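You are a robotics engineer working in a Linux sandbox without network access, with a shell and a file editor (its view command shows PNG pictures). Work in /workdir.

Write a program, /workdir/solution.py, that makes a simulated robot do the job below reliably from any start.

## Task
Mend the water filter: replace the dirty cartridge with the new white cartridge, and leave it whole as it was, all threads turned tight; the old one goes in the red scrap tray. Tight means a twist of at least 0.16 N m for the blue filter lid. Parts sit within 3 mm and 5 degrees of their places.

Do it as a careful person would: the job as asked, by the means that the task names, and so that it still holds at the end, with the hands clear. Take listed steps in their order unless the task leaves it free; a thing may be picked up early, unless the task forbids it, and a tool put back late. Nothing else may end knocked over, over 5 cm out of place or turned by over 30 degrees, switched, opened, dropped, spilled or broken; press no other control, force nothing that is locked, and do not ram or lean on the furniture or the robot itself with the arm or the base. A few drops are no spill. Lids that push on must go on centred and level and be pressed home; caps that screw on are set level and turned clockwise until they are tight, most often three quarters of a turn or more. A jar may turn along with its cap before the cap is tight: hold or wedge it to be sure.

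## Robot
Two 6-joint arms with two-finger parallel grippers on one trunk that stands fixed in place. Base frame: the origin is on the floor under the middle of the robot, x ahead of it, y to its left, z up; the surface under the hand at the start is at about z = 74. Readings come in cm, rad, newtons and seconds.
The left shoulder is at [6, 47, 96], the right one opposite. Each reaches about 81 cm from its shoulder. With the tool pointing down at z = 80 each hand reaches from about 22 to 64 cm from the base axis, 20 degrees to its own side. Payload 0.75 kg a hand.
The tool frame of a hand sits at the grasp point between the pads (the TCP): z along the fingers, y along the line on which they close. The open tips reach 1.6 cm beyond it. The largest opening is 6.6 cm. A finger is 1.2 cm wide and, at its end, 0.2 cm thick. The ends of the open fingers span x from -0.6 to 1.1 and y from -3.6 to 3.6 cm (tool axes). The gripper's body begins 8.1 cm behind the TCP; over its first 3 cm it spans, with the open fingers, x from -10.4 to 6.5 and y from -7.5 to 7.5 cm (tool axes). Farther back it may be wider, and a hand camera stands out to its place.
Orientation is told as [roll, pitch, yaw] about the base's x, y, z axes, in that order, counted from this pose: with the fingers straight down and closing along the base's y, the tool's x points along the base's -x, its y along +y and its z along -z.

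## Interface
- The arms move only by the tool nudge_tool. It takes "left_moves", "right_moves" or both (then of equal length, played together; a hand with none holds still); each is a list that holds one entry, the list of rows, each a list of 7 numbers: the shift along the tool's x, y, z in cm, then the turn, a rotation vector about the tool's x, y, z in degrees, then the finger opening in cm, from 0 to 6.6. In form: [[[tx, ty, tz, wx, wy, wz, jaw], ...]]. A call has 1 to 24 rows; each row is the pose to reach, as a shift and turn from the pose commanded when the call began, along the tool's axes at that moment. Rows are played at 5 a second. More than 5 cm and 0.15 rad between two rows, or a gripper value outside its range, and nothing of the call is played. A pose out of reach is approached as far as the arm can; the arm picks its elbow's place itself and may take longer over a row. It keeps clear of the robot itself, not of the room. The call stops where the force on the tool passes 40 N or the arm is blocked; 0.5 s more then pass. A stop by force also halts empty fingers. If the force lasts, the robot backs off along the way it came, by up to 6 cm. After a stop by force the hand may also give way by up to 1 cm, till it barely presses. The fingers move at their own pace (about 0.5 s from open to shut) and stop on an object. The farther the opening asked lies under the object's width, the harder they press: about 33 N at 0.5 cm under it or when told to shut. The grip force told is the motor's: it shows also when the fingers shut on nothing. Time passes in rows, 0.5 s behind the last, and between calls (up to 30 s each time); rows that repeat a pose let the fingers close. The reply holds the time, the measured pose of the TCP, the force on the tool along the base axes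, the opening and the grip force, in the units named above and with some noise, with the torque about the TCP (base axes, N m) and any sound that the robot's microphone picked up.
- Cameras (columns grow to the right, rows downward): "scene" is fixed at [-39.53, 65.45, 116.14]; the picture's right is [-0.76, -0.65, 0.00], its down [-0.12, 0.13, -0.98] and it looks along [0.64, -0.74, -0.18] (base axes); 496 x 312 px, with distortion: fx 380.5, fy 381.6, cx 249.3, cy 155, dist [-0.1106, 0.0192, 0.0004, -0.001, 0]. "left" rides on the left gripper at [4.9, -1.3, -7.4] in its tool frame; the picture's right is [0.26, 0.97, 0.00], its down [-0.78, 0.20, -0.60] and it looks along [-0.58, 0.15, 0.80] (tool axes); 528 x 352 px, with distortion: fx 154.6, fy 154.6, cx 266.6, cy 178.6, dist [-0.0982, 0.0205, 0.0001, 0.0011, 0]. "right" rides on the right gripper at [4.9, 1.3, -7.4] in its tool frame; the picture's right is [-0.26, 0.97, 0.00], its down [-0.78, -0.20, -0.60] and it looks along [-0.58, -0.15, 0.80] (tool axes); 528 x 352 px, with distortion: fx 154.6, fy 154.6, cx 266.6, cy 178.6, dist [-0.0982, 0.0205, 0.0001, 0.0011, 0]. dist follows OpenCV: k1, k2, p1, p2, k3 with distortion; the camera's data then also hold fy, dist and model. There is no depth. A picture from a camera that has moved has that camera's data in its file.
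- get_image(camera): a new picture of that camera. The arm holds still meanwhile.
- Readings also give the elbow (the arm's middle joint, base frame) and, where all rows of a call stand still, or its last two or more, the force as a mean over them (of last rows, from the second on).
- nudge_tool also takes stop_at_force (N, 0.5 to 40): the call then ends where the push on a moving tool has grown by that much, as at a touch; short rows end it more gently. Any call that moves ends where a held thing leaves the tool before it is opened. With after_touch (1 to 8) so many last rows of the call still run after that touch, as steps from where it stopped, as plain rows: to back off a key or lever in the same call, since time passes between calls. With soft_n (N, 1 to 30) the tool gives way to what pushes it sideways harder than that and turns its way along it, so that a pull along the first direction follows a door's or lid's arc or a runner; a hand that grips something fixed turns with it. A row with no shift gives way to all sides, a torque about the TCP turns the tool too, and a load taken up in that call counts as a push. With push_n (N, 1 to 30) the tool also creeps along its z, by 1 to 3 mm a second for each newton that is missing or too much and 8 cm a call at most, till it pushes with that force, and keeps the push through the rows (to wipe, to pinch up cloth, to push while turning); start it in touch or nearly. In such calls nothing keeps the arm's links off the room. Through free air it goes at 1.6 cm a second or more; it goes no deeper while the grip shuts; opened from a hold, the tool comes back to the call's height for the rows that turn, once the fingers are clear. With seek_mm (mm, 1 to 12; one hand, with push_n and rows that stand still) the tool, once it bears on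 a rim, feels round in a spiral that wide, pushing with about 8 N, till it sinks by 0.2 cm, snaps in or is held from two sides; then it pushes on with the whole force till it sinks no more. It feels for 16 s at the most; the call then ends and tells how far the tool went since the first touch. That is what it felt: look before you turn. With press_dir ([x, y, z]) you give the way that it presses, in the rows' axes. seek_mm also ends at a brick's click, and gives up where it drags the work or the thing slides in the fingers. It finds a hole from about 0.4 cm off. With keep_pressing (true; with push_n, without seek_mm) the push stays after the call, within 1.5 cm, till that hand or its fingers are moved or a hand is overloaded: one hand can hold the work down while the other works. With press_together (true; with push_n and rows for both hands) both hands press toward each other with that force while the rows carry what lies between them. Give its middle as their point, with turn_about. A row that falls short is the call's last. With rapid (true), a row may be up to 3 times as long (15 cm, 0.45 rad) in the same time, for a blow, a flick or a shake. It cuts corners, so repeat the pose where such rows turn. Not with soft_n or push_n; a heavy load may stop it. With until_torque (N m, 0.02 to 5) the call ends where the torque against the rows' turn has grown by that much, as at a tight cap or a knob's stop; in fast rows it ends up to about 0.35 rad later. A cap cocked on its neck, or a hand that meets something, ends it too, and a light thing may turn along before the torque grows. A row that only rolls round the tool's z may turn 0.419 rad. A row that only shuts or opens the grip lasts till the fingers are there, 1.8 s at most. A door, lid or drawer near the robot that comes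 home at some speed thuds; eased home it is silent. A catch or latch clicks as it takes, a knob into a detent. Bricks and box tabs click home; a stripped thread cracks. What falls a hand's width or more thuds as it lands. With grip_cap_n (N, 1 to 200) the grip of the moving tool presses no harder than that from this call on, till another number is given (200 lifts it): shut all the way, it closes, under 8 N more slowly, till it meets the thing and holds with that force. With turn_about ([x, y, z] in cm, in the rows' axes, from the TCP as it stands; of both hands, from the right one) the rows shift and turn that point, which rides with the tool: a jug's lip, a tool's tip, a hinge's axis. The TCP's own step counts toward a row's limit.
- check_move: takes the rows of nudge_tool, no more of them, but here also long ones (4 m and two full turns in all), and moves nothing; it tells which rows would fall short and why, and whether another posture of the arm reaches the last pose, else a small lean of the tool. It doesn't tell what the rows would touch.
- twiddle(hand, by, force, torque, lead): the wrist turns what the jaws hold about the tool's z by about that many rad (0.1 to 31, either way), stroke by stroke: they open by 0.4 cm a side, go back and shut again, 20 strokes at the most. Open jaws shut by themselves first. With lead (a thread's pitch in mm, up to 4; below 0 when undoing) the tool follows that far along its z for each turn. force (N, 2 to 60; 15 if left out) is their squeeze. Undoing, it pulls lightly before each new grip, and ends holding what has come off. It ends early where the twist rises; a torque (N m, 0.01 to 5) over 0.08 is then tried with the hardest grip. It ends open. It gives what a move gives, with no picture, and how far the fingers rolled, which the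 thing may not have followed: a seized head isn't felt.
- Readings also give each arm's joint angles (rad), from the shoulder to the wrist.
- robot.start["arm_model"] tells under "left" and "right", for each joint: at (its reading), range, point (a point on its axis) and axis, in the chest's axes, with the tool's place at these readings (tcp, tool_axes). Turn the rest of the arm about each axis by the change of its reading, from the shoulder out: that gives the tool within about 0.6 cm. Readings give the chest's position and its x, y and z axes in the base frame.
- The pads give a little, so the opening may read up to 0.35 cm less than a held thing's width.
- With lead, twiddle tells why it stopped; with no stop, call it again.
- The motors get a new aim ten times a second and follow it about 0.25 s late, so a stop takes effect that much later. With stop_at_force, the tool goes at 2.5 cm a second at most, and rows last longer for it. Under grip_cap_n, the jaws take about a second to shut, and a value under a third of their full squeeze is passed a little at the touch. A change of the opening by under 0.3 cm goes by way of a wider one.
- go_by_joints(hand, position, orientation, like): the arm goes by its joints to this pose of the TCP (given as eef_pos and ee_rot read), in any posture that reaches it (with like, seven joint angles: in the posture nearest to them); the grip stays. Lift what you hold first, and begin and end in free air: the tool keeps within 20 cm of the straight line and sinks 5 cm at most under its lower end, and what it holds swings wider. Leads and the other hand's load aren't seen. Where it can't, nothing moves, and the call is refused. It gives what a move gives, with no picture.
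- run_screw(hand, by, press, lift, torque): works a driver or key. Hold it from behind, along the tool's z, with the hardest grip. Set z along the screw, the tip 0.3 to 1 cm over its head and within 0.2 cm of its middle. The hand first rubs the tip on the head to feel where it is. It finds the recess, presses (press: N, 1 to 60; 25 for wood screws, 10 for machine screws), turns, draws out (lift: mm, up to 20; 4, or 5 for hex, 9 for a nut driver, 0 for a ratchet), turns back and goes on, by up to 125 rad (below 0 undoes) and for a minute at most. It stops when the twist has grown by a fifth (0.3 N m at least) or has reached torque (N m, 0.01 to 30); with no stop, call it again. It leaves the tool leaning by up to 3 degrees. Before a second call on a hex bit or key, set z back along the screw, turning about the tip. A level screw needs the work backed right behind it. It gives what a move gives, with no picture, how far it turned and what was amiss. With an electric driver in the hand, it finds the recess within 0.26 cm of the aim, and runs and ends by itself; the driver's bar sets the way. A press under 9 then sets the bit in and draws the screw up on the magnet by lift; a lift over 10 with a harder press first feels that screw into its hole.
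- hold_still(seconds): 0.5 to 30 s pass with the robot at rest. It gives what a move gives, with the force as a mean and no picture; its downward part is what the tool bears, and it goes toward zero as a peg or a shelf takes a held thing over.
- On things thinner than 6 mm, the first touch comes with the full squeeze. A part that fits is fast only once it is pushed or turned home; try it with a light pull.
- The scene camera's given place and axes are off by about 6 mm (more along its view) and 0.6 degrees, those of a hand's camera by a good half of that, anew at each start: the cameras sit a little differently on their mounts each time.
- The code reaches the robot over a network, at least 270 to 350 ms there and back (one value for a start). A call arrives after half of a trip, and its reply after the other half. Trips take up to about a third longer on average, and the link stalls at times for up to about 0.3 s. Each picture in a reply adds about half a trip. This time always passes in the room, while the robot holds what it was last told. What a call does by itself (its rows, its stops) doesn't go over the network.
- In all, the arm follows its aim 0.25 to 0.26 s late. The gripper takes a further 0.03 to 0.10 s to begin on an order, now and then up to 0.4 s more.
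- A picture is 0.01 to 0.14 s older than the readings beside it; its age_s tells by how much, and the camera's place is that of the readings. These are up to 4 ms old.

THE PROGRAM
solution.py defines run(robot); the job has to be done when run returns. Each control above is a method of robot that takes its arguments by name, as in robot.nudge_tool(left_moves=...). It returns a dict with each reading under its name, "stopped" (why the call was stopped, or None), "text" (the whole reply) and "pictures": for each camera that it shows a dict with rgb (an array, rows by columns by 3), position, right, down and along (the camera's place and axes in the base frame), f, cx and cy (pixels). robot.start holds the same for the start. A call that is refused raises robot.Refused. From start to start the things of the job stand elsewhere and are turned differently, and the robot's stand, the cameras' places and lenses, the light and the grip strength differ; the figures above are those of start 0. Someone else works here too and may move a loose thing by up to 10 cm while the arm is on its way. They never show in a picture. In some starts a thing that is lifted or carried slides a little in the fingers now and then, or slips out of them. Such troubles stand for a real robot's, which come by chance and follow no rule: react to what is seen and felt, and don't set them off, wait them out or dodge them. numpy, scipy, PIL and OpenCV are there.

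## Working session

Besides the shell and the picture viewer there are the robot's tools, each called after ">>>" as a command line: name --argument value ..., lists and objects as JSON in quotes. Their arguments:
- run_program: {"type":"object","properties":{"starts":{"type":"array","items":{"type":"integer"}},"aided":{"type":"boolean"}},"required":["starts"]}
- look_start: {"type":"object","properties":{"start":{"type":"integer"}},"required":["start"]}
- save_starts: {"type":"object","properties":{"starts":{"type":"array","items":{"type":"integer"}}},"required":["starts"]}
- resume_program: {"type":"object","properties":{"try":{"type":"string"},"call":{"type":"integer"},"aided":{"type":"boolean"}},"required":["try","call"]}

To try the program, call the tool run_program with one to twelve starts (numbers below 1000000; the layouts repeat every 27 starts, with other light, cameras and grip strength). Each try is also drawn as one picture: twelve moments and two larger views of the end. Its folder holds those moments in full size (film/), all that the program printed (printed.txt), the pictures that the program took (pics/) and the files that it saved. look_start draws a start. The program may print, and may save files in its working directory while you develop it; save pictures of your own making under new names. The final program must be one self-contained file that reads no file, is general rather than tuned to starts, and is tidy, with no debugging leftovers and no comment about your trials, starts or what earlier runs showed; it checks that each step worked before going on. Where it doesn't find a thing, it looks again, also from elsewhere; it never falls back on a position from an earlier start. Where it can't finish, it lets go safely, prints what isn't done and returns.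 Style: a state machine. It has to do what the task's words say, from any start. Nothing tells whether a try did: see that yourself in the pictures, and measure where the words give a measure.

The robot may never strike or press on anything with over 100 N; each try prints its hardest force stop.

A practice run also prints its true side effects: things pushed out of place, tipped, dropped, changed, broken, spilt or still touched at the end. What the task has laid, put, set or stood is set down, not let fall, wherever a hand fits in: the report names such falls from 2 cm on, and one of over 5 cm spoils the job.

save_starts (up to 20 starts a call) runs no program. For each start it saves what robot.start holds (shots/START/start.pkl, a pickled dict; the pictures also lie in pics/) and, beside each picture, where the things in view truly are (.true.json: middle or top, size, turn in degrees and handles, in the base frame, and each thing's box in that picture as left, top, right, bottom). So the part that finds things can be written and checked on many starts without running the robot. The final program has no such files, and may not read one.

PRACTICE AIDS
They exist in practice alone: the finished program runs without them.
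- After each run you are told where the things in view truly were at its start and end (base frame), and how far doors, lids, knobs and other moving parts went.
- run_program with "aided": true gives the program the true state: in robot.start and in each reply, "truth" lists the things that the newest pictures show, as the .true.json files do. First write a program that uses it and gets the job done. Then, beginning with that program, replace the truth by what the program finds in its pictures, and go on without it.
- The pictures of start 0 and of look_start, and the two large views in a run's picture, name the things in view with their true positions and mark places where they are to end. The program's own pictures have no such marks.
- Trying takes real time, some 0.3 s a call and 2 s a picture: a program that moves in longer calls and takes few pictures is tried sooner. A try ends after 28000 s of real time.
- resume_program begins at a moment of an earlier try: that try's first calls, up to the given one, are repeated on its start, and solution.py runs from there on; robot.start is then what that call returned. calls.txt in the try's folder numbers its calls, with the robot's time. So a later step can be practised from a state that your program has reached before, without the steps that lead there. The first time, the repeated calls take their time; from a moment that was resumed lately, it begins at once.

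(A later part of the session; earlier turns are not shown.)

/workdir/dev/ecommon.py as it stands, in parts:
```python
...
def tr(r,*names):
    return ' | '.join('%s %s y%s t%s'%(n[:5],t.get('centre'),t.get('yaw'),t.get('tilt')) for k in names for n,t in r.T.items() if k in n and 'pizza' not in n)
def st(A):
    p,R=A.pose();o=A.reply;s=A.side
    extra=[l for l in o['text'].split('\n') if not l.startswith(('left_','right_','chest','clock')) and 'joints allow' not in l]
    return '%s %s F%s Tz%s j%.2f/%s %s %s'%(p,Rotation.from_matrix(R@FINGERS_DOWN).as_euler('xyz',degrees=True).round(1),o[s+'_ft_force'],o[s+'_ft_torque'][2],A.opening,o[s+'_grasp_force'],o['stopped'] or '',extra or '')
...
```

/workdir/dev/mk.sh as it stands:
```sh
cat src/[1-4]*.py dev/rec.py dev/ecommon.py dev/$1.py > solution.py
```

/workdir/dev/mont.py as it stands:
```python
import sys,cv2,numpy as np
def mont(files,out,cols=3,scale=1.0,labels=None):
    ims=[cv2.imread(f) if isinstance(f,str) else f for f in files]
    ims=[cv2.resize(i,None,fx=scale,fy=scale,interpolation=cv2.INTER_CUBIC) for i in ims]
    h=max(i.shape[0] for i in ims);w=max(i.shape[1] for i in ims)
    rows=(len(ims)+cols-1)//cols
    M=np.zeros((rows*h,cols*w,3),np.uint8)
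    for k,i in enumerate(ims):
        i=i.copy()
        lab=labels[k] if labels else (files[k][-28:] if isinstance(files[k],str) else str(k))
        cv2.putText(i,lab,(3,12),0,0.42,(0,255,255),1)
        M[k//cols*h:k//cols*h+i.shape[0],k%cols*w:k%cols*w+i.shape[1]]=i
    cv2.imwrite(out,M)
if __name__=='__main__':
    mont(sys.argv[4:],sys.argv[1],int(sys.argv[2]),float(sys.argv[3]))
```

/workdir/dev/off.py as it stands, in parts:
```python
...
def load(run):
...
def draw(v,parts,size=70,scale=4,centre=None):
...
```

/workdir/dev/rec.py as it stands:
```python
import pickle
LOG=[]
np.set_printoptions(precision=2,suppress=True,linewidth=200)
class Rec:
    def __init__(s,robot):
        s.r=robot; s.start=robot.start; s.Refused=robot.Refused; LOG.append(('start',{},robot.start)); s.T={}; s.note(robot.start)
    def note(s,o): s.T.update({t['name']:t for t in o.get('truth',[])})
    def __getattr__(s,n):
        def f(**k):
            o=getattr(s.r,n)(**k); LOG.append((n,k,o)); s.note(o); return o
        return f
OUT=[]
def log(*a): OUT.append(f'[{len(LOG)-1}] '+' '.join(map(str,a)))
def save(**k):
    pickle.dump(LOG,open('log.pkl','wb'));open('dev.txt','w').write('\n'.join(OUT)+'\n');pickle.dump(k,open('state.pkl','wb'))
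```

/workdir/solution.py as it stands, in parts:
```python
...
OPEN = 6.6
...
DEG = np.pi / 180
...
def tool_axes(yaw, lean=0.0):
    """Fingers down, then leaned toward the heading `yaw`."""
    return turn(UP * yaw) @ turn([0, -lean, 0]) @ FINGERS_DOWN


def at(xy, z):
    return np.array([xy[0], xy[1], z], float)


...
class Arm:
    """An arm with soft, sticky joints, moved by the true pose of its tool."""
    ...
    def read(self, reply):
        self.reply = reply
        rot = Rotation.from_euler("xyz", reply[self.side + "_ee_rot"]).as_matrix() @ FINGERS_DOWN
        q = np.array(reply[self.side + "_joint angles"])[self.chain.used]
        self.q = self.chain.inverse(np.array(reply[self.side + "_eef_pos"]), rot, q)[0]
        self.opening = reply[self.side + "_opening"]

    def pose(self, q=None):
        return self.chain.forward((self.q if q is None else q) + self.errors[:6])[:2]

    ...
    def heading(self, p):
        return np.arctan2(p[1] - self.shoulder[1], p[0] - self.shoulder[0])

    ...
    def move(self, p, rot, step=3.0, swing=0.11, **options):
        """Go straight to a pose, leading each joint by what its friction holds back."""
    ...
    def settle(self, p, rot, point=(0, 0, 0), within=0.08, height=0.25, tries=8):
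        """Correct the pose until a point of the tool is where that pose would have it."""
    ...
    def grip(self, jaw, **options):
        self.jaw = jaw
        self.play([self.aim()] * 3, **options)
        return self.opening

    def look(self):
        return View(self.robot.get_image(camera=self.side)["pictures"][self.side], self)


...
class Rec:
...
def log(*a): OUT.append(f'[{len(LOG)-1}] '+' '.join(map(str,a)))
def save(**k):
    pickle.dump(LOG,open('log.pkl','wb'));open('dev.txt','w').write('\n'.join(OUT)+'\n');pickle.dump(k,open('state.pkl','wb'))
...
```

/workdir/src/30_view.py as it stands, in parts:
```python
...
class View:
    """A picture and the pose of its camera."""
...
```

```bash
cd /workdir; cat $(ls -d runs/* | tail -1)/dev.txt
```

```text
[16] lid [ 42.93 -10.18  -1.45] 0.7937806873977087 [ 0.71  0.54 -0.2  -3.59  0.99 -0.54] [-0.62 -0.06  0.24]
[17] [ 43.04 -10.09  97.02] [  0.2   0.4 -83.4] F[-5.8, -5.8, -0.5] Tz0.03 j3.50/0.1  
[18] [ 43.18 -10.09  96.61] [  0.5   0.1 -83.4] F[-5.8, -5.0, -1.6] Tz-0.02 j3.50/0.0  
[19] [ 43.05 -10.23  96.34] [  0.1  -0.3 -83.4] F[8.0, 6.6, 0.4] Tz0.01 j3.50/0.1  
[20] [ 42.88 -10.22  96.29] [ -0.3  -0.  -83.3] F[8.2, 7.5, 0.6] Tz-0.03 j3.50/0.0  
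[21] [ 42.72 -10.06  93.61] [  0.    0.2 -83.1] F[1.6, 2.0, 2.4] Tz0.03 j3.50/0.0  
[22] [ 42.72 -10.11  93.58] [ -0.    0.2 -83. ] F[-6.8, -6.3, -1.0] Tz-0.04 j3.50/0.1  
[23] [ 42.98 -10.22  93.63] [ -0.1  -0.3 -83.7] F[-8.5, -6.8, -3.1] Tz-0.02 j3.50/0.1  
[24] [ 42.96 -10.25  93.4 ] [ -0.3   0.  -83.3] F[9.8, 8.6, 2.2] Tz-0.01 j3.50/0.1  
[26] grip [ 42.94 -10.27  93.3 ] [ -0.3  -0.  -82.9] F[3.3, 4.1, -0.2] Tz0.08 j1.12/25.6   blue  [42.9, -9.7, 89.7] y-81.0 t0 | water [42.9, -9.7, 80.5] y-81.0 t0
[27] [ 42.94 -10.45  93.4 ] [ -0.6  -0.4 -55.3] F[-1.5, -3.3, -5.3] Tz-0.08 j1.09/25.7   blue  [42.9, -9.9, 89.8] y-56.0 t0 | water [42.9, -9.9, 80.5] y-66.0 t0
[28] [ 42.9  -10.22  93.43] [ -0.2   0.2 -27.3] F[-6.8, -6.0, -9.4] Tz-0.03 j1.09/26.3   blue  [42.8, -9.7, 89.8] y-28.0 t0 | water [42.7, -9.7, 80.6] y-38.0 t0
[29] [ 42.91 -10.21  93.48] [-0.1  0.2  0.6] F[-1.0, -0.1, -6.2] Tz-0.01 j1.09/25.9   blue  [42.8, -9.7, 89.9] y0.0 t0 | water [42.7, -9.8, 80.6] y-10.0 t0
[30] [ 42.92 -10.24  93.51] [-0.3  0.4 28.7] F[-2.5, -2.0, -8.0] Tz-0.04 j1.09/26.0   blue  [42.8, -9.8, 89.9] y29.0 t1 | water [42.7, -9.9, 80.7] y18.0 t1
[31] [ 42.88 -10.15  93.46] [ 0.1  0.2 56.7] F[-1.2, 0.1, -13.4] Tz-0.01 j1.09/26.6   blue  [42.8, -9.8, 89.9] y57.0 t1 | water [42.7, -9.8, 80.6] y46.0 t1
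[32] [ 42.82 -10.17  93.64] [ 0.3  0.2 84.5] F[0.2, 0.1, -13.3] Tz-0.02 j1.09/26.0   blue  [42.8, -9.8, 90.0] y84.0 t1 | water [42.7, -9.9, 80.8] y74.0 t1
[33] [ 42.93 -10.16  93.69] [  0.    0.1 113.1] F[-0.3, 0.6, -13.2] Tz-0.05 j1.09/25.8   blue  [43.0, -9.8, 90.1] y113.0 t1 | water [42.9, -9.9, 80.9] y103.0 t1
[34] [ 43.04 -10.17  93.76] [ -0.1   0.2 141.1] F[4.8, 5.2, -12.9] Tz0.01 j1.09/25.7   blue  [43.1, -9.7, 90.1] y141.0 t1 | water [43.2, -9.8, 80.9] y131.0 t1
[35] [ 42.89 -10.21  93.76] [  0.1  -0.1 168.8] F[5.3, 5.2, -12.8] Tz-0.01 j1.09/25.8   blue  [43.0, -9.8, 90.1] y169.0 t1 | water [43.0, -9.8, 80.9] y158.0 t1
[36] [ 42.88 -10.18  93.89] [  -0.    -0.1 -163.4] F[6.8, 6.9, -11.5] Tz-0.01 j1.09/26.2   blue  [43.0, -9.7, 90.3] y-163.0 t0 | water [43.0, -9.7, 81.0] y-174.0 t0
[39] lift [ 42.85 -10.24  94.21] [   0.2   -0.4 -162.9] F[-2.9, -1.7, -15.4] Tz-0.03 j1.09/26.0   blue  [42.9, -9.7, 90.6] y-163.0 t0 | water [42.9, -9.8, 81.4] y-173.0 t0
[40] lift [ 42.79 -10.29  94.35] [   0.2   -0.6 -162.9] F[-0.7, -0.6, -16.3] Tz-0.03 j1.09/25.9   blue  [42.9, -9.8, 90.7] y-163.0 t1 | water [42.9, -9.9, 81.5] y-173.0 t1
[41] lift [ 42.94 -10.29  95.  ] [   0.3   -0.2 -163.4] F[0.5, -1.1, -15.6] Tz-0.01 j1.09/25.8   blue  [43.0, -9.8, 91.4] y-163.0 t1 | water [43.1, -9.8, 82.1] y-174.0 t1
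```

```bash
cd /workdir; cat >> dev/ecommon.py <<'E'
def resumed(r):
    import base64,zlib,types
    start,errors=pickle.loads(zlib.decompress(base64.b64decode(STATE)))
    arms=[]
    for s in('right','left'):
        a=Arm(types.SimpleNamespace(start=start),s);a.robot=r;a.errors=errors[s];a.read(r.start);arms.append(a)
    return arms
E
cat > dev/emb.py <<'E'
import sys,pickle,zlib,base64,numpy as np
run=sys.argv[1];st=pickle.load(open(run+'/log.pkl','rb'))[0][2]
for p in st['pictures'].values(): p['rgb']=np.zeros((2,2,3),np.uint8)
print('STATE=',base64.b64encode(zlib.compress(pickle.dumps((st,pickle.load(open(run+'/state.pkl','rb'))['errors'])))))
E
cat > dev/e4.py <<'E'
def run(robot):
    r=Rec(robot);A,L=resumed(r);A.jaw=0
    try:
        o=r.nudge_tool(right_moves=[[[0,0,0,0,0,0,0]]*5],push_n=6);A.read(o);log(st(A),tr(r,'lid','housing'))
        for k in range(8):
            o=r.nudge_tool(right_moves=[[[0,0,0,0,0,-7*i,0] for i in range(1,6)]],push_n=6);A.read(o);log(st(A),tr(r,'lid','housing'))
        A.look()
    finally: save(errors={a.side:a.errors for a in (A,L) if a})
E
sh dev/mk.sh e4; python3 dev/emb.py runs/005_start11 >> solution.py
```

```text
(no output)
```

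>>> resume_program --try "runs/005_start11" --call 26 --aided true

```text
start 11: the program ran to its end; ended at 56 s after 10 calls; force stops 0; side effects: wf lid is still touched; picture: runs/006_start11/film.png
truly, at the start (base frame, cm): water filter housing middle [42.9, -9.7, 80.5], turned -81.0 degrees; white cartridge middle [47.8, 4.6, 80.1], turned -99.0 degrees; blue filter lid middle [42.9, -9.7, 89.7], turned -81.0 degrees; dirty cartridge middle [42.9, -9.7, 83.7], turned -81.0 degrees; scrap tray top [39.0, -32.0, 74.4], turned -90.0 degrees; red scrap tray middle [39.0, -32.0, 75.5], turned -90.0 degrees; leaflet middle [62.9, -39.1, 87.3], turned -89.0 degrees; cap holder middle [30.0, 2.0, 75.1], turned -90.0 degrees; brown pizza box lid flap middle [40.5, 26.2, 74.1], turned to 0.0 degrees (shut 90.0, open 0.0)
truly, at the end (base frame, cm): water filter housing middle [42.9, -9.7, 80.5], turned -81.0 degrees; white cartridge middle [47.8, 4.6, 80.1], turned -99.0 degrees; blue filter lid middle [42.9, -9.7, 89.9], turned -163.0 degrees; dirty cartridge middle [42.9, -9.7, 83.7], turned -81.0 degrees; scrap tray top [39.0, -32.0, 74.4], turned -90.0 degrees; cap holder middle [30.0, 2.0, 75.1], turned -90.0 degrees; red scrap tray middle [39.0, -32.0, 75.5], turned -90.0 degrees; brown pizza box lid flap middle [40.5, 26.2, 74.1], turned to 0.0 degrees (shut 90.0, open 0.0); brown pizza box right lid wing middle [29.2, 37.7, 74.1], turned to 0.0 degrees (shut 90.0, open 0.0); brown pizza box lid middle [40.5, 38.0, 74.1], turned to 0.0 degrees (shut 90.0, open 0.0); leaflet middle [62.9, -39.1, 87.3], turned -89.0 degrees; brown pizza box left lid wing middle [51.8, 37.7, 74.1], turned to 0.0 degrees (shut 90.0, open 0.0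); brown pizza box right back ear middle [28.2, 50.4, 74.1], turned to 0.0 degrees (shut 90.0, open 0.0); brown pizza box back wall middle [40.5, 50.3, 74.1], turned to -0.0 degrees (shut 90.0, open 0.0)
truly, parts that move: brown pizza box lid flap turns from 90 (shut) to 0 (open) degrees: 0 at the start, 0 to 0 on the way, 0 at the end; brown pizza box lid turns from 90 (shut) to 0 (open) degrees: 0 at the start, 0 to 0 on the way, 0 at the end; brown pizza box right lid wing turns from 90 (shut) to 0 (open) degrees: 0 at the start, 0 to 0 on the way, 0 at the end; brown pizza box left lid wing turns from 90 (shut) to 0 (open) degrees: 0 at the start, 0 to 0 on the way, 0 at the end; brown pizza box right back ear turns from 90 (shut) to 0 (open) degrees: 0 at the start, 0 to 0 on the way, 0 at the end; brown pizza box back wall turns from 90 (shut) to 0 (open) degrees: -0 at the start, -0 to -0 on the way, -0 at the end
```

```bash
cd /workdir; cat $(ls -d runs/* | tail -1)/dev.txt
```

```text
[1] [ 42.93 -10.24  93.27] [  0.1   0.3 -82.6] F[4.3, 2.8, 7.6] Tz0.19 j1.12/25.9   blue  [42.9, -9.7, 89.7] y-81.0 t0 | water [42.9, -9.7, 80.5] y-81.0 t0
[2] [ 42.95 -10.21  93.29] [  0.8   0.2 -48.9] F[1.3, 0.4, 6.1] Tz-0.08 j1.12/25.7   blue  [42.9, -9.7, 89.7] y-50.0 t0 | water [42.9, -9.7, 80.5] y-81.0 t0
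[3] [ 42.98 -10.19  93.34] [  1.   -0.4 -13.7] F[4.7, 4.2, 9.7] Tz-0.02 j1.12/26.2   blue  [42.9, -9.7, 89.8] y-14.0 t0 | water [42.9, -9.7, 80.5] y-81.0 t0
[4] [ 42.97 -10.16  93.38] [ 0.8 -1.  21.1] F[-0.7, -0.3, 6.3] Tz-0.08 j1.09/25.9   blue  [42.9, -9.7, 89.8] y21.0 t0 | water [42.9, -9.7, 80.5] y-81.0 t0
[5] [ 42.98 -10.11  93.37] [-0.1 -1.4 56.4] F[1.3, 1.4, 12.5] Tz-0.09 j1.09/26.2   blue  [42.9, -9.7, 89.8] y56.0 t0 | water [42.9, -9.7, 80.5] y-81.0 t0
[6] [ 42.94 -10.1   93.4 ] [-0.7 -1.1 91.4] F[-2.4, -2.6, 6.7] Tz-0.06 j1.09/26.0   blue  [42.9, -9.7, 89.9] y91.0 t0 | water [42.9, -9.7, 80.5] y-81.0 t0
[7] [ 42.89 -10.12  93.43] [ -1.2  -0.4 126.4] F[2.1, 2.6, 11.1] Tz-0.03 j1.12/26.0   blue  [42.9, -9.7, 89.9] y127.0 t0 | water [42.9, -9.7, 80.5] y-81.0 t0
[8] [ 42.87 -10.15  93.45] [ -1.2   0.4 161.4] F[0.2, 1.0, 9.9] Tz-0.07 j1.12/26.4   blue  [42.9, -9.7, 89.9] y162.0 t0 | water [42.9, -9.7, 80.5] y-81.0 t0
[9] [ 42.89 -10.2   93.45] [  -0.8    0.9 -163.7] F[-6.8, -6.4, 4.9] Tz-0.09 j1.09/26.1   blue  [42.9, -9.7, 89.9] y-164.0 t0 | water [42.9, -9.7, 80.5] y-81.0 t0
```

```bash
cd /workdir; cat > dev/e5.py <<'E'
def run(robot):
    r=Rec(robot);A,L=resumed(r);A.jaw=0;x=[42.93,-10.18]
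    try:
        A.lag=np.array([0,1.5,.5,0,0,0])*DEG
        yaw=196.3*DEG
        for s in range(6):
            z=A.pose()[0][2]
            A.move(at(x,z+.1),tool_axes(yaw));log('unload',st(A))
            A.grip(OPEN);log('open',st(A),tr(r,'lid','housing'))
            A.move(at(x,z+.3),tool_axes(yaw-90*DEG),swing=.14);A.move(at(x,z+.3),tool_axes(yaw-180*DEG),swing=.14)
            A.settle(at(x,z+.05),tool_axes(yaw-np.pi));log('back',st(A),tr(r,'lid','housing'))
            A.grip(0)
            for k in range(2):
                o=r.nudge_tool(right_moves=[[[0,0,0,0,0,-15*i,0] for i in range(0,7)]],push_n=5);A.read(o);log(st(A),tr(r,'lid','housing'))
            A.lag=np.array([0,1.5,.5,0,0,0])*DEG
        for k in range(1,4):
            A.move(at(x,z+k*.5),tool_axes(yaw));log('lift',st(A),tr(r,'lid','housing'))
        if r.T['water filter housing']['centre'][2]<80.7:
            A.move(at(x,101),tool_axes(yaw),step=.7);log('lift',st(A),tr(r,'lid','housing'))
            A.look()
            A.move(at([36,-17],101),tool_axes(1.5));A.look();log(r.T.keys())
    finally: save(errors={a.side:a.errors for a in (A,L) if a})
E
sh dev/mk.sh e5; python3 dev/emb.py runs/005_start11 >> solution.py
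```

```text
(no output)
```

>>> resume_program --try "runs/006_start11" --call 35 --aided true

```text
start 11: the program ran to its end; ended at 183 s after 69 calls; force stops 0; side effects: wf lid is still touched; picture: runs/007_start11/film.png
truly, at the start (base frame, cm): water filter housing middle [42.9, -9.7, 80.5], turned -81.0 degrees; white cartridge middle [47.8, 4.6, 80.1], turned -99.0 degrees; blue filter lid middle [42.9, -9.7, 89.7], turned -81.0 degrees; dirty cartridge middle [42.9, -9.7, 83.7], turned -81.0 degrees; scrap tray top [39.0, -32.0, 74.4], turned -90.0 degrees; red scrap tray middle [39.0, -32.0, 75.5], turned -90.0 degrees; leaflet middle [62.9, -39.1, 87.3], turned -89.0 degrees; cap holder middle [30.0, 2.0, 75.1], turned -90.0 degrees; brown pizza box lid flap middle [40.5, 26.2, 74.1], turned to 0.0 degrees (shut 90.0, open 0.0)
truly, at the end (base frame, cm): water filter housing middle [42.5, -9.5, 80.5], turned -78.0 degrees; white cartridge middle [47.8, 4.6, 80.1], turned -99.0 degrees; yellow centring cap middle [42.5, -9.5, 90.1], turned -74.0 degrees; blue filter lid middle [36.0, -16.7, 97.3], turned 86.0 degrees; dirty cartridge middle [42.5, -9.5, 83.7], turned -78.0 degrees; scrap tray top [39.0, -32.0, 74.4], turned -90.0 degrees; red scrap tray middle [39.0, -32.0, 75.5], turned -90.0 degrees; cap holder middle [30.0, 2.0, 75.1], turned -90.0 degrees; brown pizza box lid flap middle [40.5, 26.2, 74.1], turned to 0.0 degrees (shut 90.0, open 0.0); brown pizza box right lid wing middle [29.2, 37.7, 74.1], turned to 0.0 degrees (shut 90.0, open 0.0); brown pizza box lid middle [40.5, 38.0, 74.1], turned to 0.0 degrees (shut 90.0, open 0.0); leaflet middle [62.9, -39.1, 87.3], turned -89.0 degrees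; brown pizza box right back ear middle [28.2, 50.4, 74.1], turned to 0.0 degrees (shut 90.0, open 0.0); brown pizza box left lid wing middle [51.8, 37.7, 74.1], turned to 0.0 degrees (shut 90.0, open 0.0); brown pizza box back wall middle [40.5, 50.3, 74.1], turned to -0.0 degrees (shut 90.0, open 0.0)
truly, parts that move: brown pizza box lid flap turns from 90 (shut) to 0 (open) degrees: 0 at the start, 0 to 0 on the way, 0 at the end; brown pizza box right lid wing turns from 90 (shut) to 0 (open) degrees: 0 at the start, 0 to 0 on the way, 0 at the end; brown pizza box lid turns from 90 (shut) to 0 (open) degrees: 0 at the start, 0 to 0 on the way, 0 at the end; brown pizza box left lid wing turns from 90 (shut) to 0 (open) degrees: 0 at the start, 0 to 0 on the way, 0 at the end; brown pizza box right back ear turns from 90 (shut) to 0 (open) degrees: 0 at the start, 0 to 0 on the way, 0 at the end; brown pizza box back wall turns from 90 (shut) to 0 (open) degrees: -0 at the start, -0 to -0 on the way, -0 at the end
```

```bash
cd /workdir; cat $(ls -d runs/* | tail -1)/dev.txt | cut -c1-190; tail -3 runs/006_start11/calls.txt
```

```text
[1] unload [ 42.9  -10.16  93.47] [  -0.1    0.4 -163.4] F[-9.8, -10.0, -0.5] Tz-0.07 j1.09/25.7  
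[2] open [ 42.93 -10.13  93.5 ] [  -0.1    0.4 -163. ] F[-5.2, -4.6, 0.9] Tz-0.03 j6.58/0.1   blue  [42.9, -9.7, 89.9] y-163.0 t0 | water [42.9, -9.7, 80.5] y-81.0 t0
[4] back [ 42.95 -10.12  93.47] [ 0.1  0.3 16.2] F[3.0, 2.8, -1.6] Tz0.04 j6.58/0.1   blue  [42.9, -9.7, 89.9] y-163.0 t0 | water [42.9, -9.7, 80.5] y-81.0 t0
[6] [ 42.93 -10.13  93.55] [ -0.3  -0.7 104.9] F[5.1, 5.7, 8.0] Tz-0.02 j1.09/26.2   blue  [42.9, -9.7, 90.0] y-75.0 t0 | water [42.9, -9.7, 80.5] y-81.0 t0
[7] [ 42.91 -10.18  93.62] [  -0.7    0.6 -165.2] F[2.1, 2.1, 6.9] Tz-0.05 j1.09/25.9   blue  [42.9, -9.7, 90.1] y15.0 t0 | water [42.9, -9.7, 80.5] y-81.0 t0
[8] unload [ 42.95 -10.17  93.65] [  -0.1    0.1 -162.9] F[-11.0, -9.7, -1.5] Tz-0.06 j1.09/25.3  
[9] open [ 43.02 -10.11  93.74] [  -0.1    0.2 -162.4] F[-2.7, -3.1, -0.6] Tz-0.01 j6.61/0.1   blue  [42.9, -9.7, 90.1] y17.0 t0 | water [42.9, -9.7, 80.5] y-81.0 t0
[11] back [ 42.92 -10.13  93.89] [ 0.1  0.  16.2] F[8.9, 7.6, 1.3] Tz0.03 j6.61/0.0   blue  [42.9, -9.7, 90.1] y17.0 t0 | water [42.9, -9.7, 80.5] y-81.0 t0
[13] [ 42.95 -10.16  93.78] [ -0.8  -0.5 105.4] F[5.0, 2.9, 8.6] Tz-0.06 j1.09/26.1   blue  [42.9, -9.7, 90.2] y106.0 t0 | water [42.9, -9.7, 80.5] y-81.0 t0
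[14] [ 42.95 -10.15  93.84] [  -0.5    1.  -164.4] F[2.9, 0.5, 10.9] Tz-0.07 j1.09/26.5   blue  [42.9, -9.7, 90.2] y-164.0 t0 | water [42.9, -9.7, 80.5] y-81.0 t0
[15] unload [ 42.95 -10.15  93.85] [  -0.1    0.4 -163.4] F[-9.7, -10.6, 0.2] Tz-0.07 j1.09/25.6  
[16] open [ 43.   -10.    93.95] [  -0.3    0.7 -162.9] F[-6.3, -5.9, -2.3] Tz-0.01 j6.55/0.1   blue  [42.9, -9.7, 90.2] y-163.0 t0 | water [42.9, -9.7, 80.5] y-81.0 t0
[24] back [ 42.95 -10.19  93.89] [-0.2 -0.1 16.2] F[6.8, 6.4, -1.3] Tz-0.04 j6.55/0.0   blue  [42.9, -9.7, 90.2] y-163.0 t0 | water [42.9, -9.7, 80.5] y-81.0 t0
[26] [ 42.97 -10.23  93.99] [ -0.8  -0.2 105.4] F[0.9, -0.4, 3.8] Tz-0.02 j1.09/26.3   blue  [42.9, -9.7, 90.3] y-74.0 t0 | water [42.9, -9.7, 80.5] y-81.0 t0
[27] [ 43.02 -10.16  94.04] [  -0.5    1.6 -164.2] F[3.9, 3.4, 4.8] Tz-0.01 j1.09/25.7   blue  [42.9, -9.7, 90.4] y16.0 t0 | water [42.9, -9.7, 80.5] y-81.0 t0
[28] unload [ 43.02 -10.15  94.06] [  -0.     0.3 -163. ] F[-6.3, -7.0, -1.9] Tz-0.05 j1.09/25.8  
[29] open [ 42.95 -10.03  94.29] [  -0.3    0.1 -162.7] F[2.5, 1.5, 1.6] Tz0.01 j6.61/0.0   blue  [42.9, -9.7, 90.4] y17.0 t0 | water [42.9, -9.7, 80.5] y-81.0 t0
[39] back [ 42.8  -10.2   93.97] [ 0.   0.2 16.4] F[3.1, 2.4, 0.5] Tz-0.01 j6.61/0.1   blue  [42.9, -9.7, 90.4] y17.0 t0 | water [42.9, -9.7, 80.5] y-81.0 t0
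[41] [ 43.02 -10.42  94.03] [ -0.1   0.3 105.4] F[3.2, 0.3, 8.2] Tz-0.04 j1.09/26.2   blue  [42.9, -9.7, 90.5] y105.0 t0 | water [42.9, -9.7, 80.5] y-81.0 t0
[42] [42.89 -9.96 94.12] [  -0.4    0.6 -164.2] F[1.2, 1.4, 2.1] Tz-0.04 j1.09/25.9   blue  [42.6, -9.5, 90.5] y-164.0 t0 | water [42.6, -9.5, 80.5] y-79.0 t0
[43] unload [ 42.81 -10.01  94.16] [   0.1   -0.3 -162.8] F[-5.7, -3.2, -4.9] Tz-0.09 j1.09/25.9  
[44] open [ 42.93 -10.34  94.15] [   0.4   -0.8 -163. ] F[0.8, 0.9, 1.5] Tz0.0 j6.55/0.1   blue  [42.5, -9.5, 90.5] y-163.0 t0 | water [42.5, -9.5, 80.5] y-78.0 t0
[50] back [ 42.9  -10.22  94.2 ] [-0.1 -0.  16.2] F[-0.7, 0.8, -3.0] Tz-0.02 j6.55/0.1   blue  [42.5, -9.5, 90.5] y-163.0 t0 | water [42.5, -9.5, 80.5] y-78.0 t0
[52] [42.53 -9.71 94.47] [ -0.5  -1.1 106. ] F[-6.7, -1.9, 2.4] Tz-0.1 j1.09/25.5   blue  [42.6, -9.5, 90.6] y-74.0 t0 | water [42.5, -9.5, 80.5] y-78.0 t0
[53] [42.62 -9.81 94.54] [  -0.8    0.9 -163.9] F[0.6, 3.2, 10.4] Tz-0.09 j1.12/26.3   blue  [42.7, -9.4, 90.7] y16.0 t4 | water [42.5, -9.5, 80.5] y-78.0 t0
[54] unload [ 43.38 -10.37  95.05] [  -0.6    1.1 -163.3] F[-9.4, -7.5, -2.9] Tz-0.02 j1.12/26.5  
[55] open [ 43.46 -10.37  95.05] [  -0.4    1.2 -163.3] F[-5.5, -4.6, -1.2] Tz-0.03 j6.61/0.0   blue  [42.5, -9.5, 90.6] y15.0 t0 | water [42.5, -9.5, 80.5] y-78.0 t0
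[59] back [ 42.95 -10.14  94.34] [ 0.   0.  16.1] F[8.0, 8.8, 2.2] Tz-0.03 j6.61/0.1   blue  [42.5, -9.5, 90.6] y15.0 t0 | water [42.5, -9.5, 80.5] y-78.0 t0
[61] [42.48 -9.71 94.32] [ -0.5  -0.6 106.4] F[-2.4, 0.5, 1.0] Tz-0.02 j1.09/25.8   blue  [42.6, -9.5, 90.6] y106.0 t0 | water [42.5, -9.5, 80.5] y-78.0 t0
[62] [42.38 -9.83 94.35] [  -0.8    0.6 -164.2] F[-4.4, -1.2, 5.5] Tz-0.05 j1.12/26.1   blue  [42.6, -9.4, 90.7] y-164.0 t3 | water [42.5, -9.5, 80.5] y-78.0 t0
[63] lift [ 43.2  -10.18  95.35] [   0.1    0.9 -162.8] F[-8.4, -6.9, -2.7] Tz-0.01 j1.12/26.0   blue  [43.4, -9.7, 91.7] y-162.0 t3 | water [42.5, -9.5, 80.5] y-78.0 t0
[64] lift [ 43.09 -10.25  95.69] [   0.     0.3 -163.3] F[-8.9, -8.2, -2.0] Tz-0.02 j1.12/26.6   blue  [43.3, -9.8, 92.0] y-163.0 t3 | water [42.5, -9.5, 80.5] y-78.0 t0
[65] lift [ 43.08 -10.25  96.18] [   0.1    0.2 -163.7] F[-9.7, -7.5, -3.1] Tz0.02 j1.12/26.0   blue  [43.3, -9.8, 92.5] y-163.0 t3 | water [42.5, -9.5, 80.5] y-78.0 t0
[66] lift [ 43.03 -10.14 101.07] [  -0.1   -0.1 -164.1] F[-9.4, -10.1, -5.8] Tz0.0 j1.12/26.8   blue  [43.2, -9.6, 97.4] y-164.0 t4 | water [42.5, -9.5, 80.5] y-78.0 t0
[69] dict_keys(['water filter housing', 'white cartridge', 'blue filter lid', 'dirty cartridge', 'scrap tray', 'cap holder', 'red scrap tray', 'brown pizza box lid flap', 'brown pizza box ri
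34 54.0 s nudge_tool
35 55.8 s nudge_tool
36 56.1 s get_image
```

```bash
cd /workdir; python3 - <<'E'
import sys;sys.path.insert(0,'dev')
from off import *
L=pickle.load(open('runs/007_start11/log.pkl','rb'))
print([t for t in L[-1][2]['truth'] if 'yellow' in t['name']])
ims=[o['pictures']['right']['rgb'][...,::-1] for n,k,o in L[1:] if o['pictures']]
mont(ims,'view/a.png',2,1.8)
E
```

```text
[]
```

View /workdir/view/a.png

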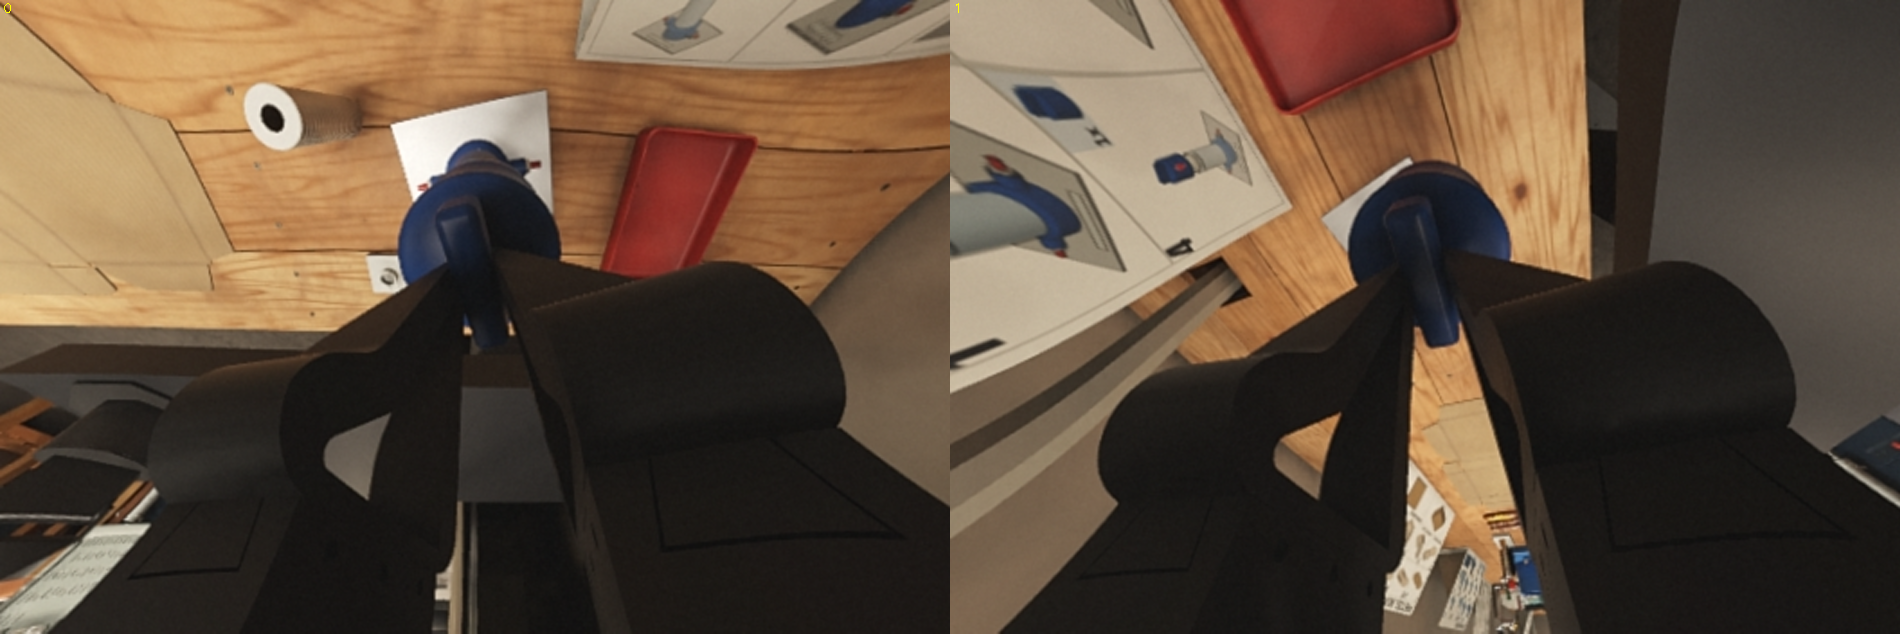

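```bash
cd /workdir; cat > dev/e6.py <<'E'
def run(robot):
    r=Rec(robot);A,L=resumed(r);A.jaw=0;x=np.array([42.53,-10.0]);s=[29.5,-20]
    try:
        A.move(at(s,99),tool_axes(0));A.move(at(s,83),tool_axes(0));log(st(A),tr(r,'lid'))
        for z in (82.4,82,81.6,81.2): A.move(at(s,z),tool_axes(0));log(st(A),tr(r,'lid'))
        A.grip(4);A.move(at(s,99),tool_axes(0));A.jaw=OPEN
        for y in (0,1.57,-1.57):
            A.move(at(x,94),tool_axes(y));A.look()
        log(r.T.get('yellow centring cap'))
        hd=A.heading(x)
        for lean,back,z in ((.5,5,90),(1.,5.5,90),(1.2,6,90)):
            R=tool_axes(hd,lean);A.move(at(x,z)-R[:,2]*back,R);A.look();log(st(A))
        A.move(at(x,97),tool_axes(hd))
        hd=L.heading(x)
        R=tool_axes(hd,1.3);L.move(at(x,95)-R[:,2]*14,R);L.look();log(st(L),L.q/DEG)
    finally: save(errors={a.side:a.errors for a in (A,L) if a})
E
sh dev/mk.sh e6; python3 dev/emb.py runs/005_start11 >> solution.py; tail -1 runs/007_start11/calls.txt
```

```text
104 182.4 s get_image
```

>>> resume_program --try "runs/007_start11" --call 104 --aided true

```text
start 11: the program ran to its end; ended at 227 s after 24 calls; force stops 0; side effects: none; picture: runs/008_start11/film.png
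truly, at the start (base frame, cm): water filter housing middle [42.9, -9.7, 80.5], turned -81.0 degrees; white cartridge middle [47.8, 4.6, 80.1], turned -99.0 degrees; blue filter lid middle [42.9, -9.7, 89.7], turned -81.0 degrees; dirty cartridge middle [42.9, -9.7, 83.7], turned -81.0 degrees; scrap tray top [39.0, -32.0, 74.4], turned -90.0 degrees; red scrap tray middle [39.0, -32.0, 75.5], turned -90.0 degrees; leaflet middle [62.9, -39.1, 87.3], turned -89.0 degrees; cap holder middle [30.0, 2.0, 75.1], turned -90.0 degrees; brown pizza box lid flap middle [40.5, 26.2, 74.1], turned to 0.0 degrees (shut 90.0, open 0.0)
truly, at the end (base frame, cm): water filter housing middle [42.5, -9.5, 80.5], turned -78.0 degrees; white cartridge middle [47.8, 4.6, 80.1], turned -99.0 degrees; yellow centring cap middle [42.5, -9.5, 90.1], turned -74.0 degrees; blue filter lid middle [29.6, -19.9, 77.8], turned 0.0 degrees; dirty cartridge middle [42.5, -9.5, 83.7], turned -78.0 degrees; scrap tray top [39.0, -32.0, 74.4], turned -90.0 degrees; cap holder middle [30.0, 2.0, 75.1], turned -90.0 degrees; red scrap tray middle [39.0, -32.0, 75.5], turned -90.0 degrees; leaflet middle [62.9, -39.1, 87.3], turned -89.0 degrees; brown pizza box lid middle [40.5, 38.0, 74.1], turned to 0.0 degrees (shut 90.0, open 0.0); brown pizza box left lid wing middle [51.8, 37.7, 74.1], turned to 0.0 degrees (shut 90.0, open 0.0)
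truly, parts that move: brown pizza box lid flap turns from 90 (shut) to 0 (open) degrees: 0 at the start, 0 to 0 on the way, 0 at the end; brown pizza box right lid wing turns from 90 (shut) to 0 (open) degrees: 0 at the start, 0 to 0 on the way, 0 at the end; brown pizza box lid turns from 90 (shut) to 0 (open) degrees: 0 at the start, 0 to 0 on the way, 0 at the end; brown pizza box left lid wing turns from 90 (shut) to 0 (open) degrees: 0 at the start, 0 to 0 on the way, 0 at the end; brown pizza box right back ear turns from 90 (shut) to 0 (open) degrees: 0 at the start, 0 to 0 on the way, 0 at the end; brown pizza box back wall turns from 90 (shut) to 0 (open) degrees: -0 at the start, -0 to -0 on the way, -0 at the end
```

```bash
cd /workdir; cat $(ls -d runs/* | tail -1)/dev.txt | cut -c1-250; cat >> dev/off.py <<'E'
def load2(run,first):
    L=pickle.load(open(f'{run}/log.pkl','rb'));rob=types.SimpleNamespace(start=pickle.load(open(f'{first}/log.pkl','rb'))[0][2])
    arms={s:Arm(rob,s) for s in('right','left')};V={};E=pickle.load(open(f'{first}/state.pkl','rb'))['errors']
    for s in arms:arms[s].errors=E[s]
    for i,(n,k,o) in enumerate(L):
        if 'clock' in o:
            for a in arms.values(): a.read(o)
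        for c,p in o['pictures'].items():
            v=View(p,arms.get(c));v.truth={t['name']:t for t in o.get('truth',[])};v.i=i;V[i if i else c]=v
    return L,arms,V
E
python3 - <<'E'
import sys;sys.path.insert(0,'dev')
from off import *
L,arms,V=load2('runs/008_start11','runs/005_start11')
x=[42.53,-10]
mont([draw(v,[],55,4,at(x,88.5)) for k,v in V.items() if isinstance(k,int)],'view/a.png',4)
E
```

```text
[2] [ 29.53 -19.84  83.63] [ 1.  -0.7  0.2] F[0.6, 0.4, 2.6] Tz-0.01 j1.09/25.7   blue  [29.6, -19.4, 79.9] y0.0 t4
[3] [ 29.51 -19.87  82.28] [ 0.4 -0.2  0.1] F[-1.4, -0.8, 2.3] Tz0.05 j1.09/26.0   blue  [29.6, -19.5, 78.5] y0.0 t4
[4] [ 29.55 -20.16  81.73] [-0.5  0.1 -0.4] F[-4.6, -4.5, 2.2] Tz-0.06 j1.09/25.9   blue  [29.5, -19.8, 78.0] y0.0 t3
[5] [ 29.59 -19.99  81.67] [-0.1 -0.   0.4] F[2.0, 0.3, 8.5] Tz0.06 j1.09/25.8   blue  [29.6, -19.7, 78.0] y1.0 t3
[6] [ 29.82 -19.94  81.54] [ 0.5 -0.6  0.2] F[3.0, -2.0, 15.7] Tz0.1 j1.12/26.2   blue  [29.7, -19.6, 77.8] y1.0 t0
[15] {'name': 'yellow centring cap', 'centre': [42.5, -9.5, 90.1], 'size': [4.3, 4.3, 2.4], 'yaw': -74.0, 'tilt': 0, 'foot_top_z': [88.9, 91.3]}
[17] [ 40.63 -11.8   94.54] [ -0.1 -28.8  45.3] F[5.8, 5.1, -1.3] Tz0.02 j6.61/0.0  
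[19] [ 39.32 -13.41  93.45] [  0.3 -57.4  44.8] F[1.1, 0.3, 2.4] Tz0.0 j6.61/0.0  
[21] [ 38.47 -13.95  92.1 ] [  0.7 -68.7  44.8] F[0.8, 1.4, 3.5] Tz0.01 j6.61/0.1  
[24] [ 34.04   7.26 100.47] [ -3.9 -58.2 -49.8] F[-0.5, -1.0, 3.8] Tz0.05 j6.61/0.0  ["left hand out of reach, approached as far as the arm can: row 9 (row 9: the arm can't take that pose from this posture; short by 2.0 cm and 0.087 rad)"] [ 54.79  -
```

View /workdir/view/a.png

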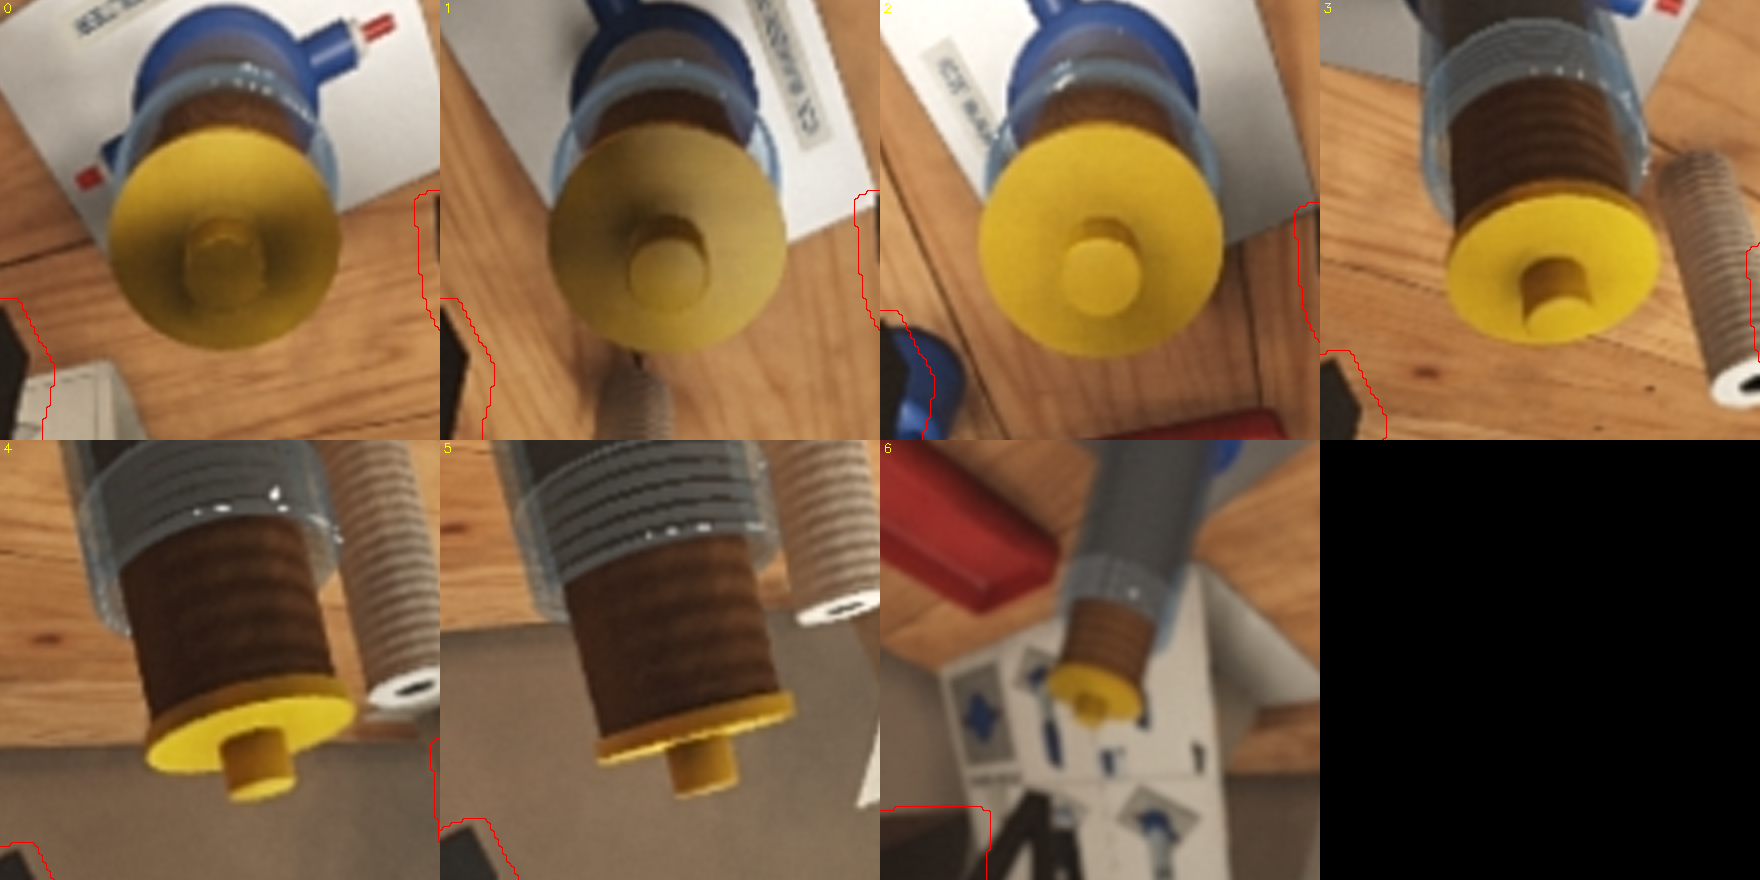

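```bash
cd /workdir
cat > dev/e7.py <<'E'
def run(robot):
    r=Rec(robot);A,L=resumed(r);G=np.array([.03,-.48])
    pos=lambda n:np.array(r.T[n]['centre'][:2])+G
    def down(xy,z,R,*names,step=.6):
        z0=A.pose()[0][2]
        for zz in np.linspace(z0,z,int((z0-z)/step)+2)[1:]:
            A.move(at(xy,zz),R,step=.4);log('  dn %.1f'%zz,st(A),tr(r,*names))
    try:
        L.move(np.array([28,18,104.]),tool_axes(-.9,.6))
        x=pos('water filter housing');R=tool_axes(A.heading(x),.3)
        A.jaw=4;A.move(at(x,94.5),R);A.look()
        g=x-R[:2,2]*1.1
        A.move(at(g,93),R);A.settle(at(g,92.1),R,height=.12);A.look();A.grip(0);log('cap',st(A),tr(r,'yellow'))
        A.move(at(g,95),R,step=.6);A.look();log(st(A),tr(r,'yellow'))
        L.move(np.array([35,1,97.]),tool_axes(-1.,.9));L.look();L.move(np.array([26,20,104.]),tool_axes(-.9,.6))
        h=np.array([30,2])+G;R=tool_axes(A.heading(h),.3);g=h-R[:2,2]*1.1
        A.move(at(g,95),R);A.look();A.move(at(g,82),R);A.look();A.settle(at(g,80),R);down(g,78.6,R,'yellow')
        A.grip(4);A.move(at(g,84),R);A.look();log(tr(r,'yellow','holder'));A.move(at(g,96),R)
        R=tool_axes(A.heading(x),.48);A.jaw=OPEN;A.move(at(x,94),R);A.look()
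        g=x-R[:2,2]*.5
        A.move(at(g,90.5),R);A.settle(at(g,89.3),R);A.look();A.grip(0);log('dirty',st(A),tr(r,'dirty'))
        for z in (90.5,92,95,98,100.5):A.move(at(g,z),R,step=.7);log(st(A),tr(r,'dirty','housing'))
        A.look()
        t=np.array([39,-32])+G;R=tool_axes(A.heading(t),.48);A.move(at(t,100),R);A.look();A.move(at(t,88),R);A.look();down(t,86,R,'dirty')
        A.grip(OPEN);A.move(at(t,93),R);A.look();log(tr(r,'dirty'))
        R=tool_axes(A.heading(x),0);A.move(at(x-R[:2,:2]@[4.3,1.2],92),R);A.look()
        R=tool_axes(A.heading(x),.48);A.move(at(x-R[:2,2]*12,88),R);A.look();A.move(at(x,95),R)
        w=pos('white cartridge');R=tool_axes(A.heading(w),.48);g=w-R[:2,2]*.5
        A.move(at(g,92),R);A.look();A.move(at(g,87),R);A.settle(at(g,85.7),R);A.look();A.grip(0);log('white',st(A),tr(r,'white'))
        A.move(at(g,88),R,step=.6);A.look();A.move(at(.5*(g+x),100.5),R)
        R=tool_axes(A.heading(x),.48);g=x-R[:2,2]*.5;A.move(at(g,101),R);A.settle(at(g,99.6),R,R.T@[0,0,-11.7]);A.look();L.look();log(st(A),tr(r,'white','housing'))
        down(g,97.5,R,'white','housing');down(g,92,R,'white','housing',step=3);down(g,89.2,R,'white','housing')
        A.grip(OPEN);A.move(at(g,94),R);A.look();log(tr(r,'white','housing'))
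    finally: save(errors={a.side:a.errors for a in (A,L) if a})
E
sh dev/mk.sh e7; python3 dev/emb.py runs/005_start11 >> solution.py; tail -1 runs/008_start11/calls.txt
```

```text
128 226.9 s get_image
```

>>> resume_program --try "runs/008_start11" --call 128 --aided true

```text
start 11: the program ran to its end; ended at 346 s after 97 calls; force stops 0; side effects: none; picture: runs/009_start11/film.png
truly, at the start (base frame, cm): water filter housing middle [42.9, -9.7, 80.5], turned -81.0 degrees; white cartridge middle [47.8, 4.6, 80.1], turned -99.0 degrees; blue filter lid middle [42.9, -9.7, 89.7], turned -81.0 degrees; dirty cartridge middle [42.9, -9.7, 83.7], turned -81.0 degrees; scrap tray top [39.0, -32.0, 74.4], turned -90.0 degrees; red scrap tray middle [39.0, -32.0, 75.5], turned -90.0 degrees; leaflet middle [62.9, -39.1, 87.3], turned -89.0 degrees; cap holder middle [30.0, 2.0, 75.1], turned -90.0 degrees; brown pizza box lid flap middle [40.5, 26.2, 74.1], turned to 0.0 degrees (shut 90.0, open 0.0)
truly, at the end (base frame, cm): water filter housing middle [42.5, -9.5, 80.5], turned -78.0 degrees; white cartridge middle [42.6, -9.5, 83.7], turned -111.0 degrees; yellow centring cap middle [29.8, 2.0, 76.6], turned -49.0 degrees; blue filter lid middle [29.6, -19.9, 77.8], turned 0.0 degrees; dirty cartridge middle [39.4, -31.9, 80.5], turned -99.0 degrees; scrap tray top [39.0, -32.0, 74.4], turned -90.0 degrees; cap holder middle [30.0, 2.0, 75.1], turned -90.0 degrees; red scrap tray middle [39.0, -32.0, 75.5], turned -90.0 degrees; brown pizza box lid flap middle [40.5, 26.2, 74.1], turned to 0.0 degrees (shut 90.0, open 0.0); brown pizza box right lid wing middle [29.2, 37.7, 74.1], turned to 0.0 degrees (shut 90.0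, open 0.0); leaflet middle [62.9, -39.1, 87.3], turned -89.0 degrees; brown pizza box lid middle [40.5, 38.0, 74.1], turned to 0.0 degrees (shut 90.0, open 0.0); brown pizza box right back ear middle [28.2, 50.4, 74.1], turned to 0.0 degrees (shut 90.0, open 0.0); brown pizza box left lid wing middle [51.8, 37.7, 74.1], turned to 0.0 degrees (shut 90.0, open 0.0)
truly, parts that move: brown pizza box lid flap turns from 90 (shut) to 0 (open) degrees: 0 at the start, 0 to 0 on the way, 0 at the end; brown pizza box right lid wing turns from 90 (shut) to 0 (open) degrees: 0 at the start, 0 to 0 on the way, 0 at the end; brown pizza box lid turns from 90 (shut) to 0 (open) degrees: 0 at the start, 0 to 0 on the way, 0 at the end; brown pizza box right back ear turns from 90 (shut) to 0 (open) degrees: 0 at the start, 0 to 0 on the way, 0 at the end; brown pizza box left lid wing turns from 90 (shut) to 0 (open) degrees: 0 at the start, 0 to 0 on the way, 0 at the end; brown pizza box back wall turns from 90 (shut) to 0 (open) degrees: -0 at the start, -0 to -0 on the way, -0 at the end
```

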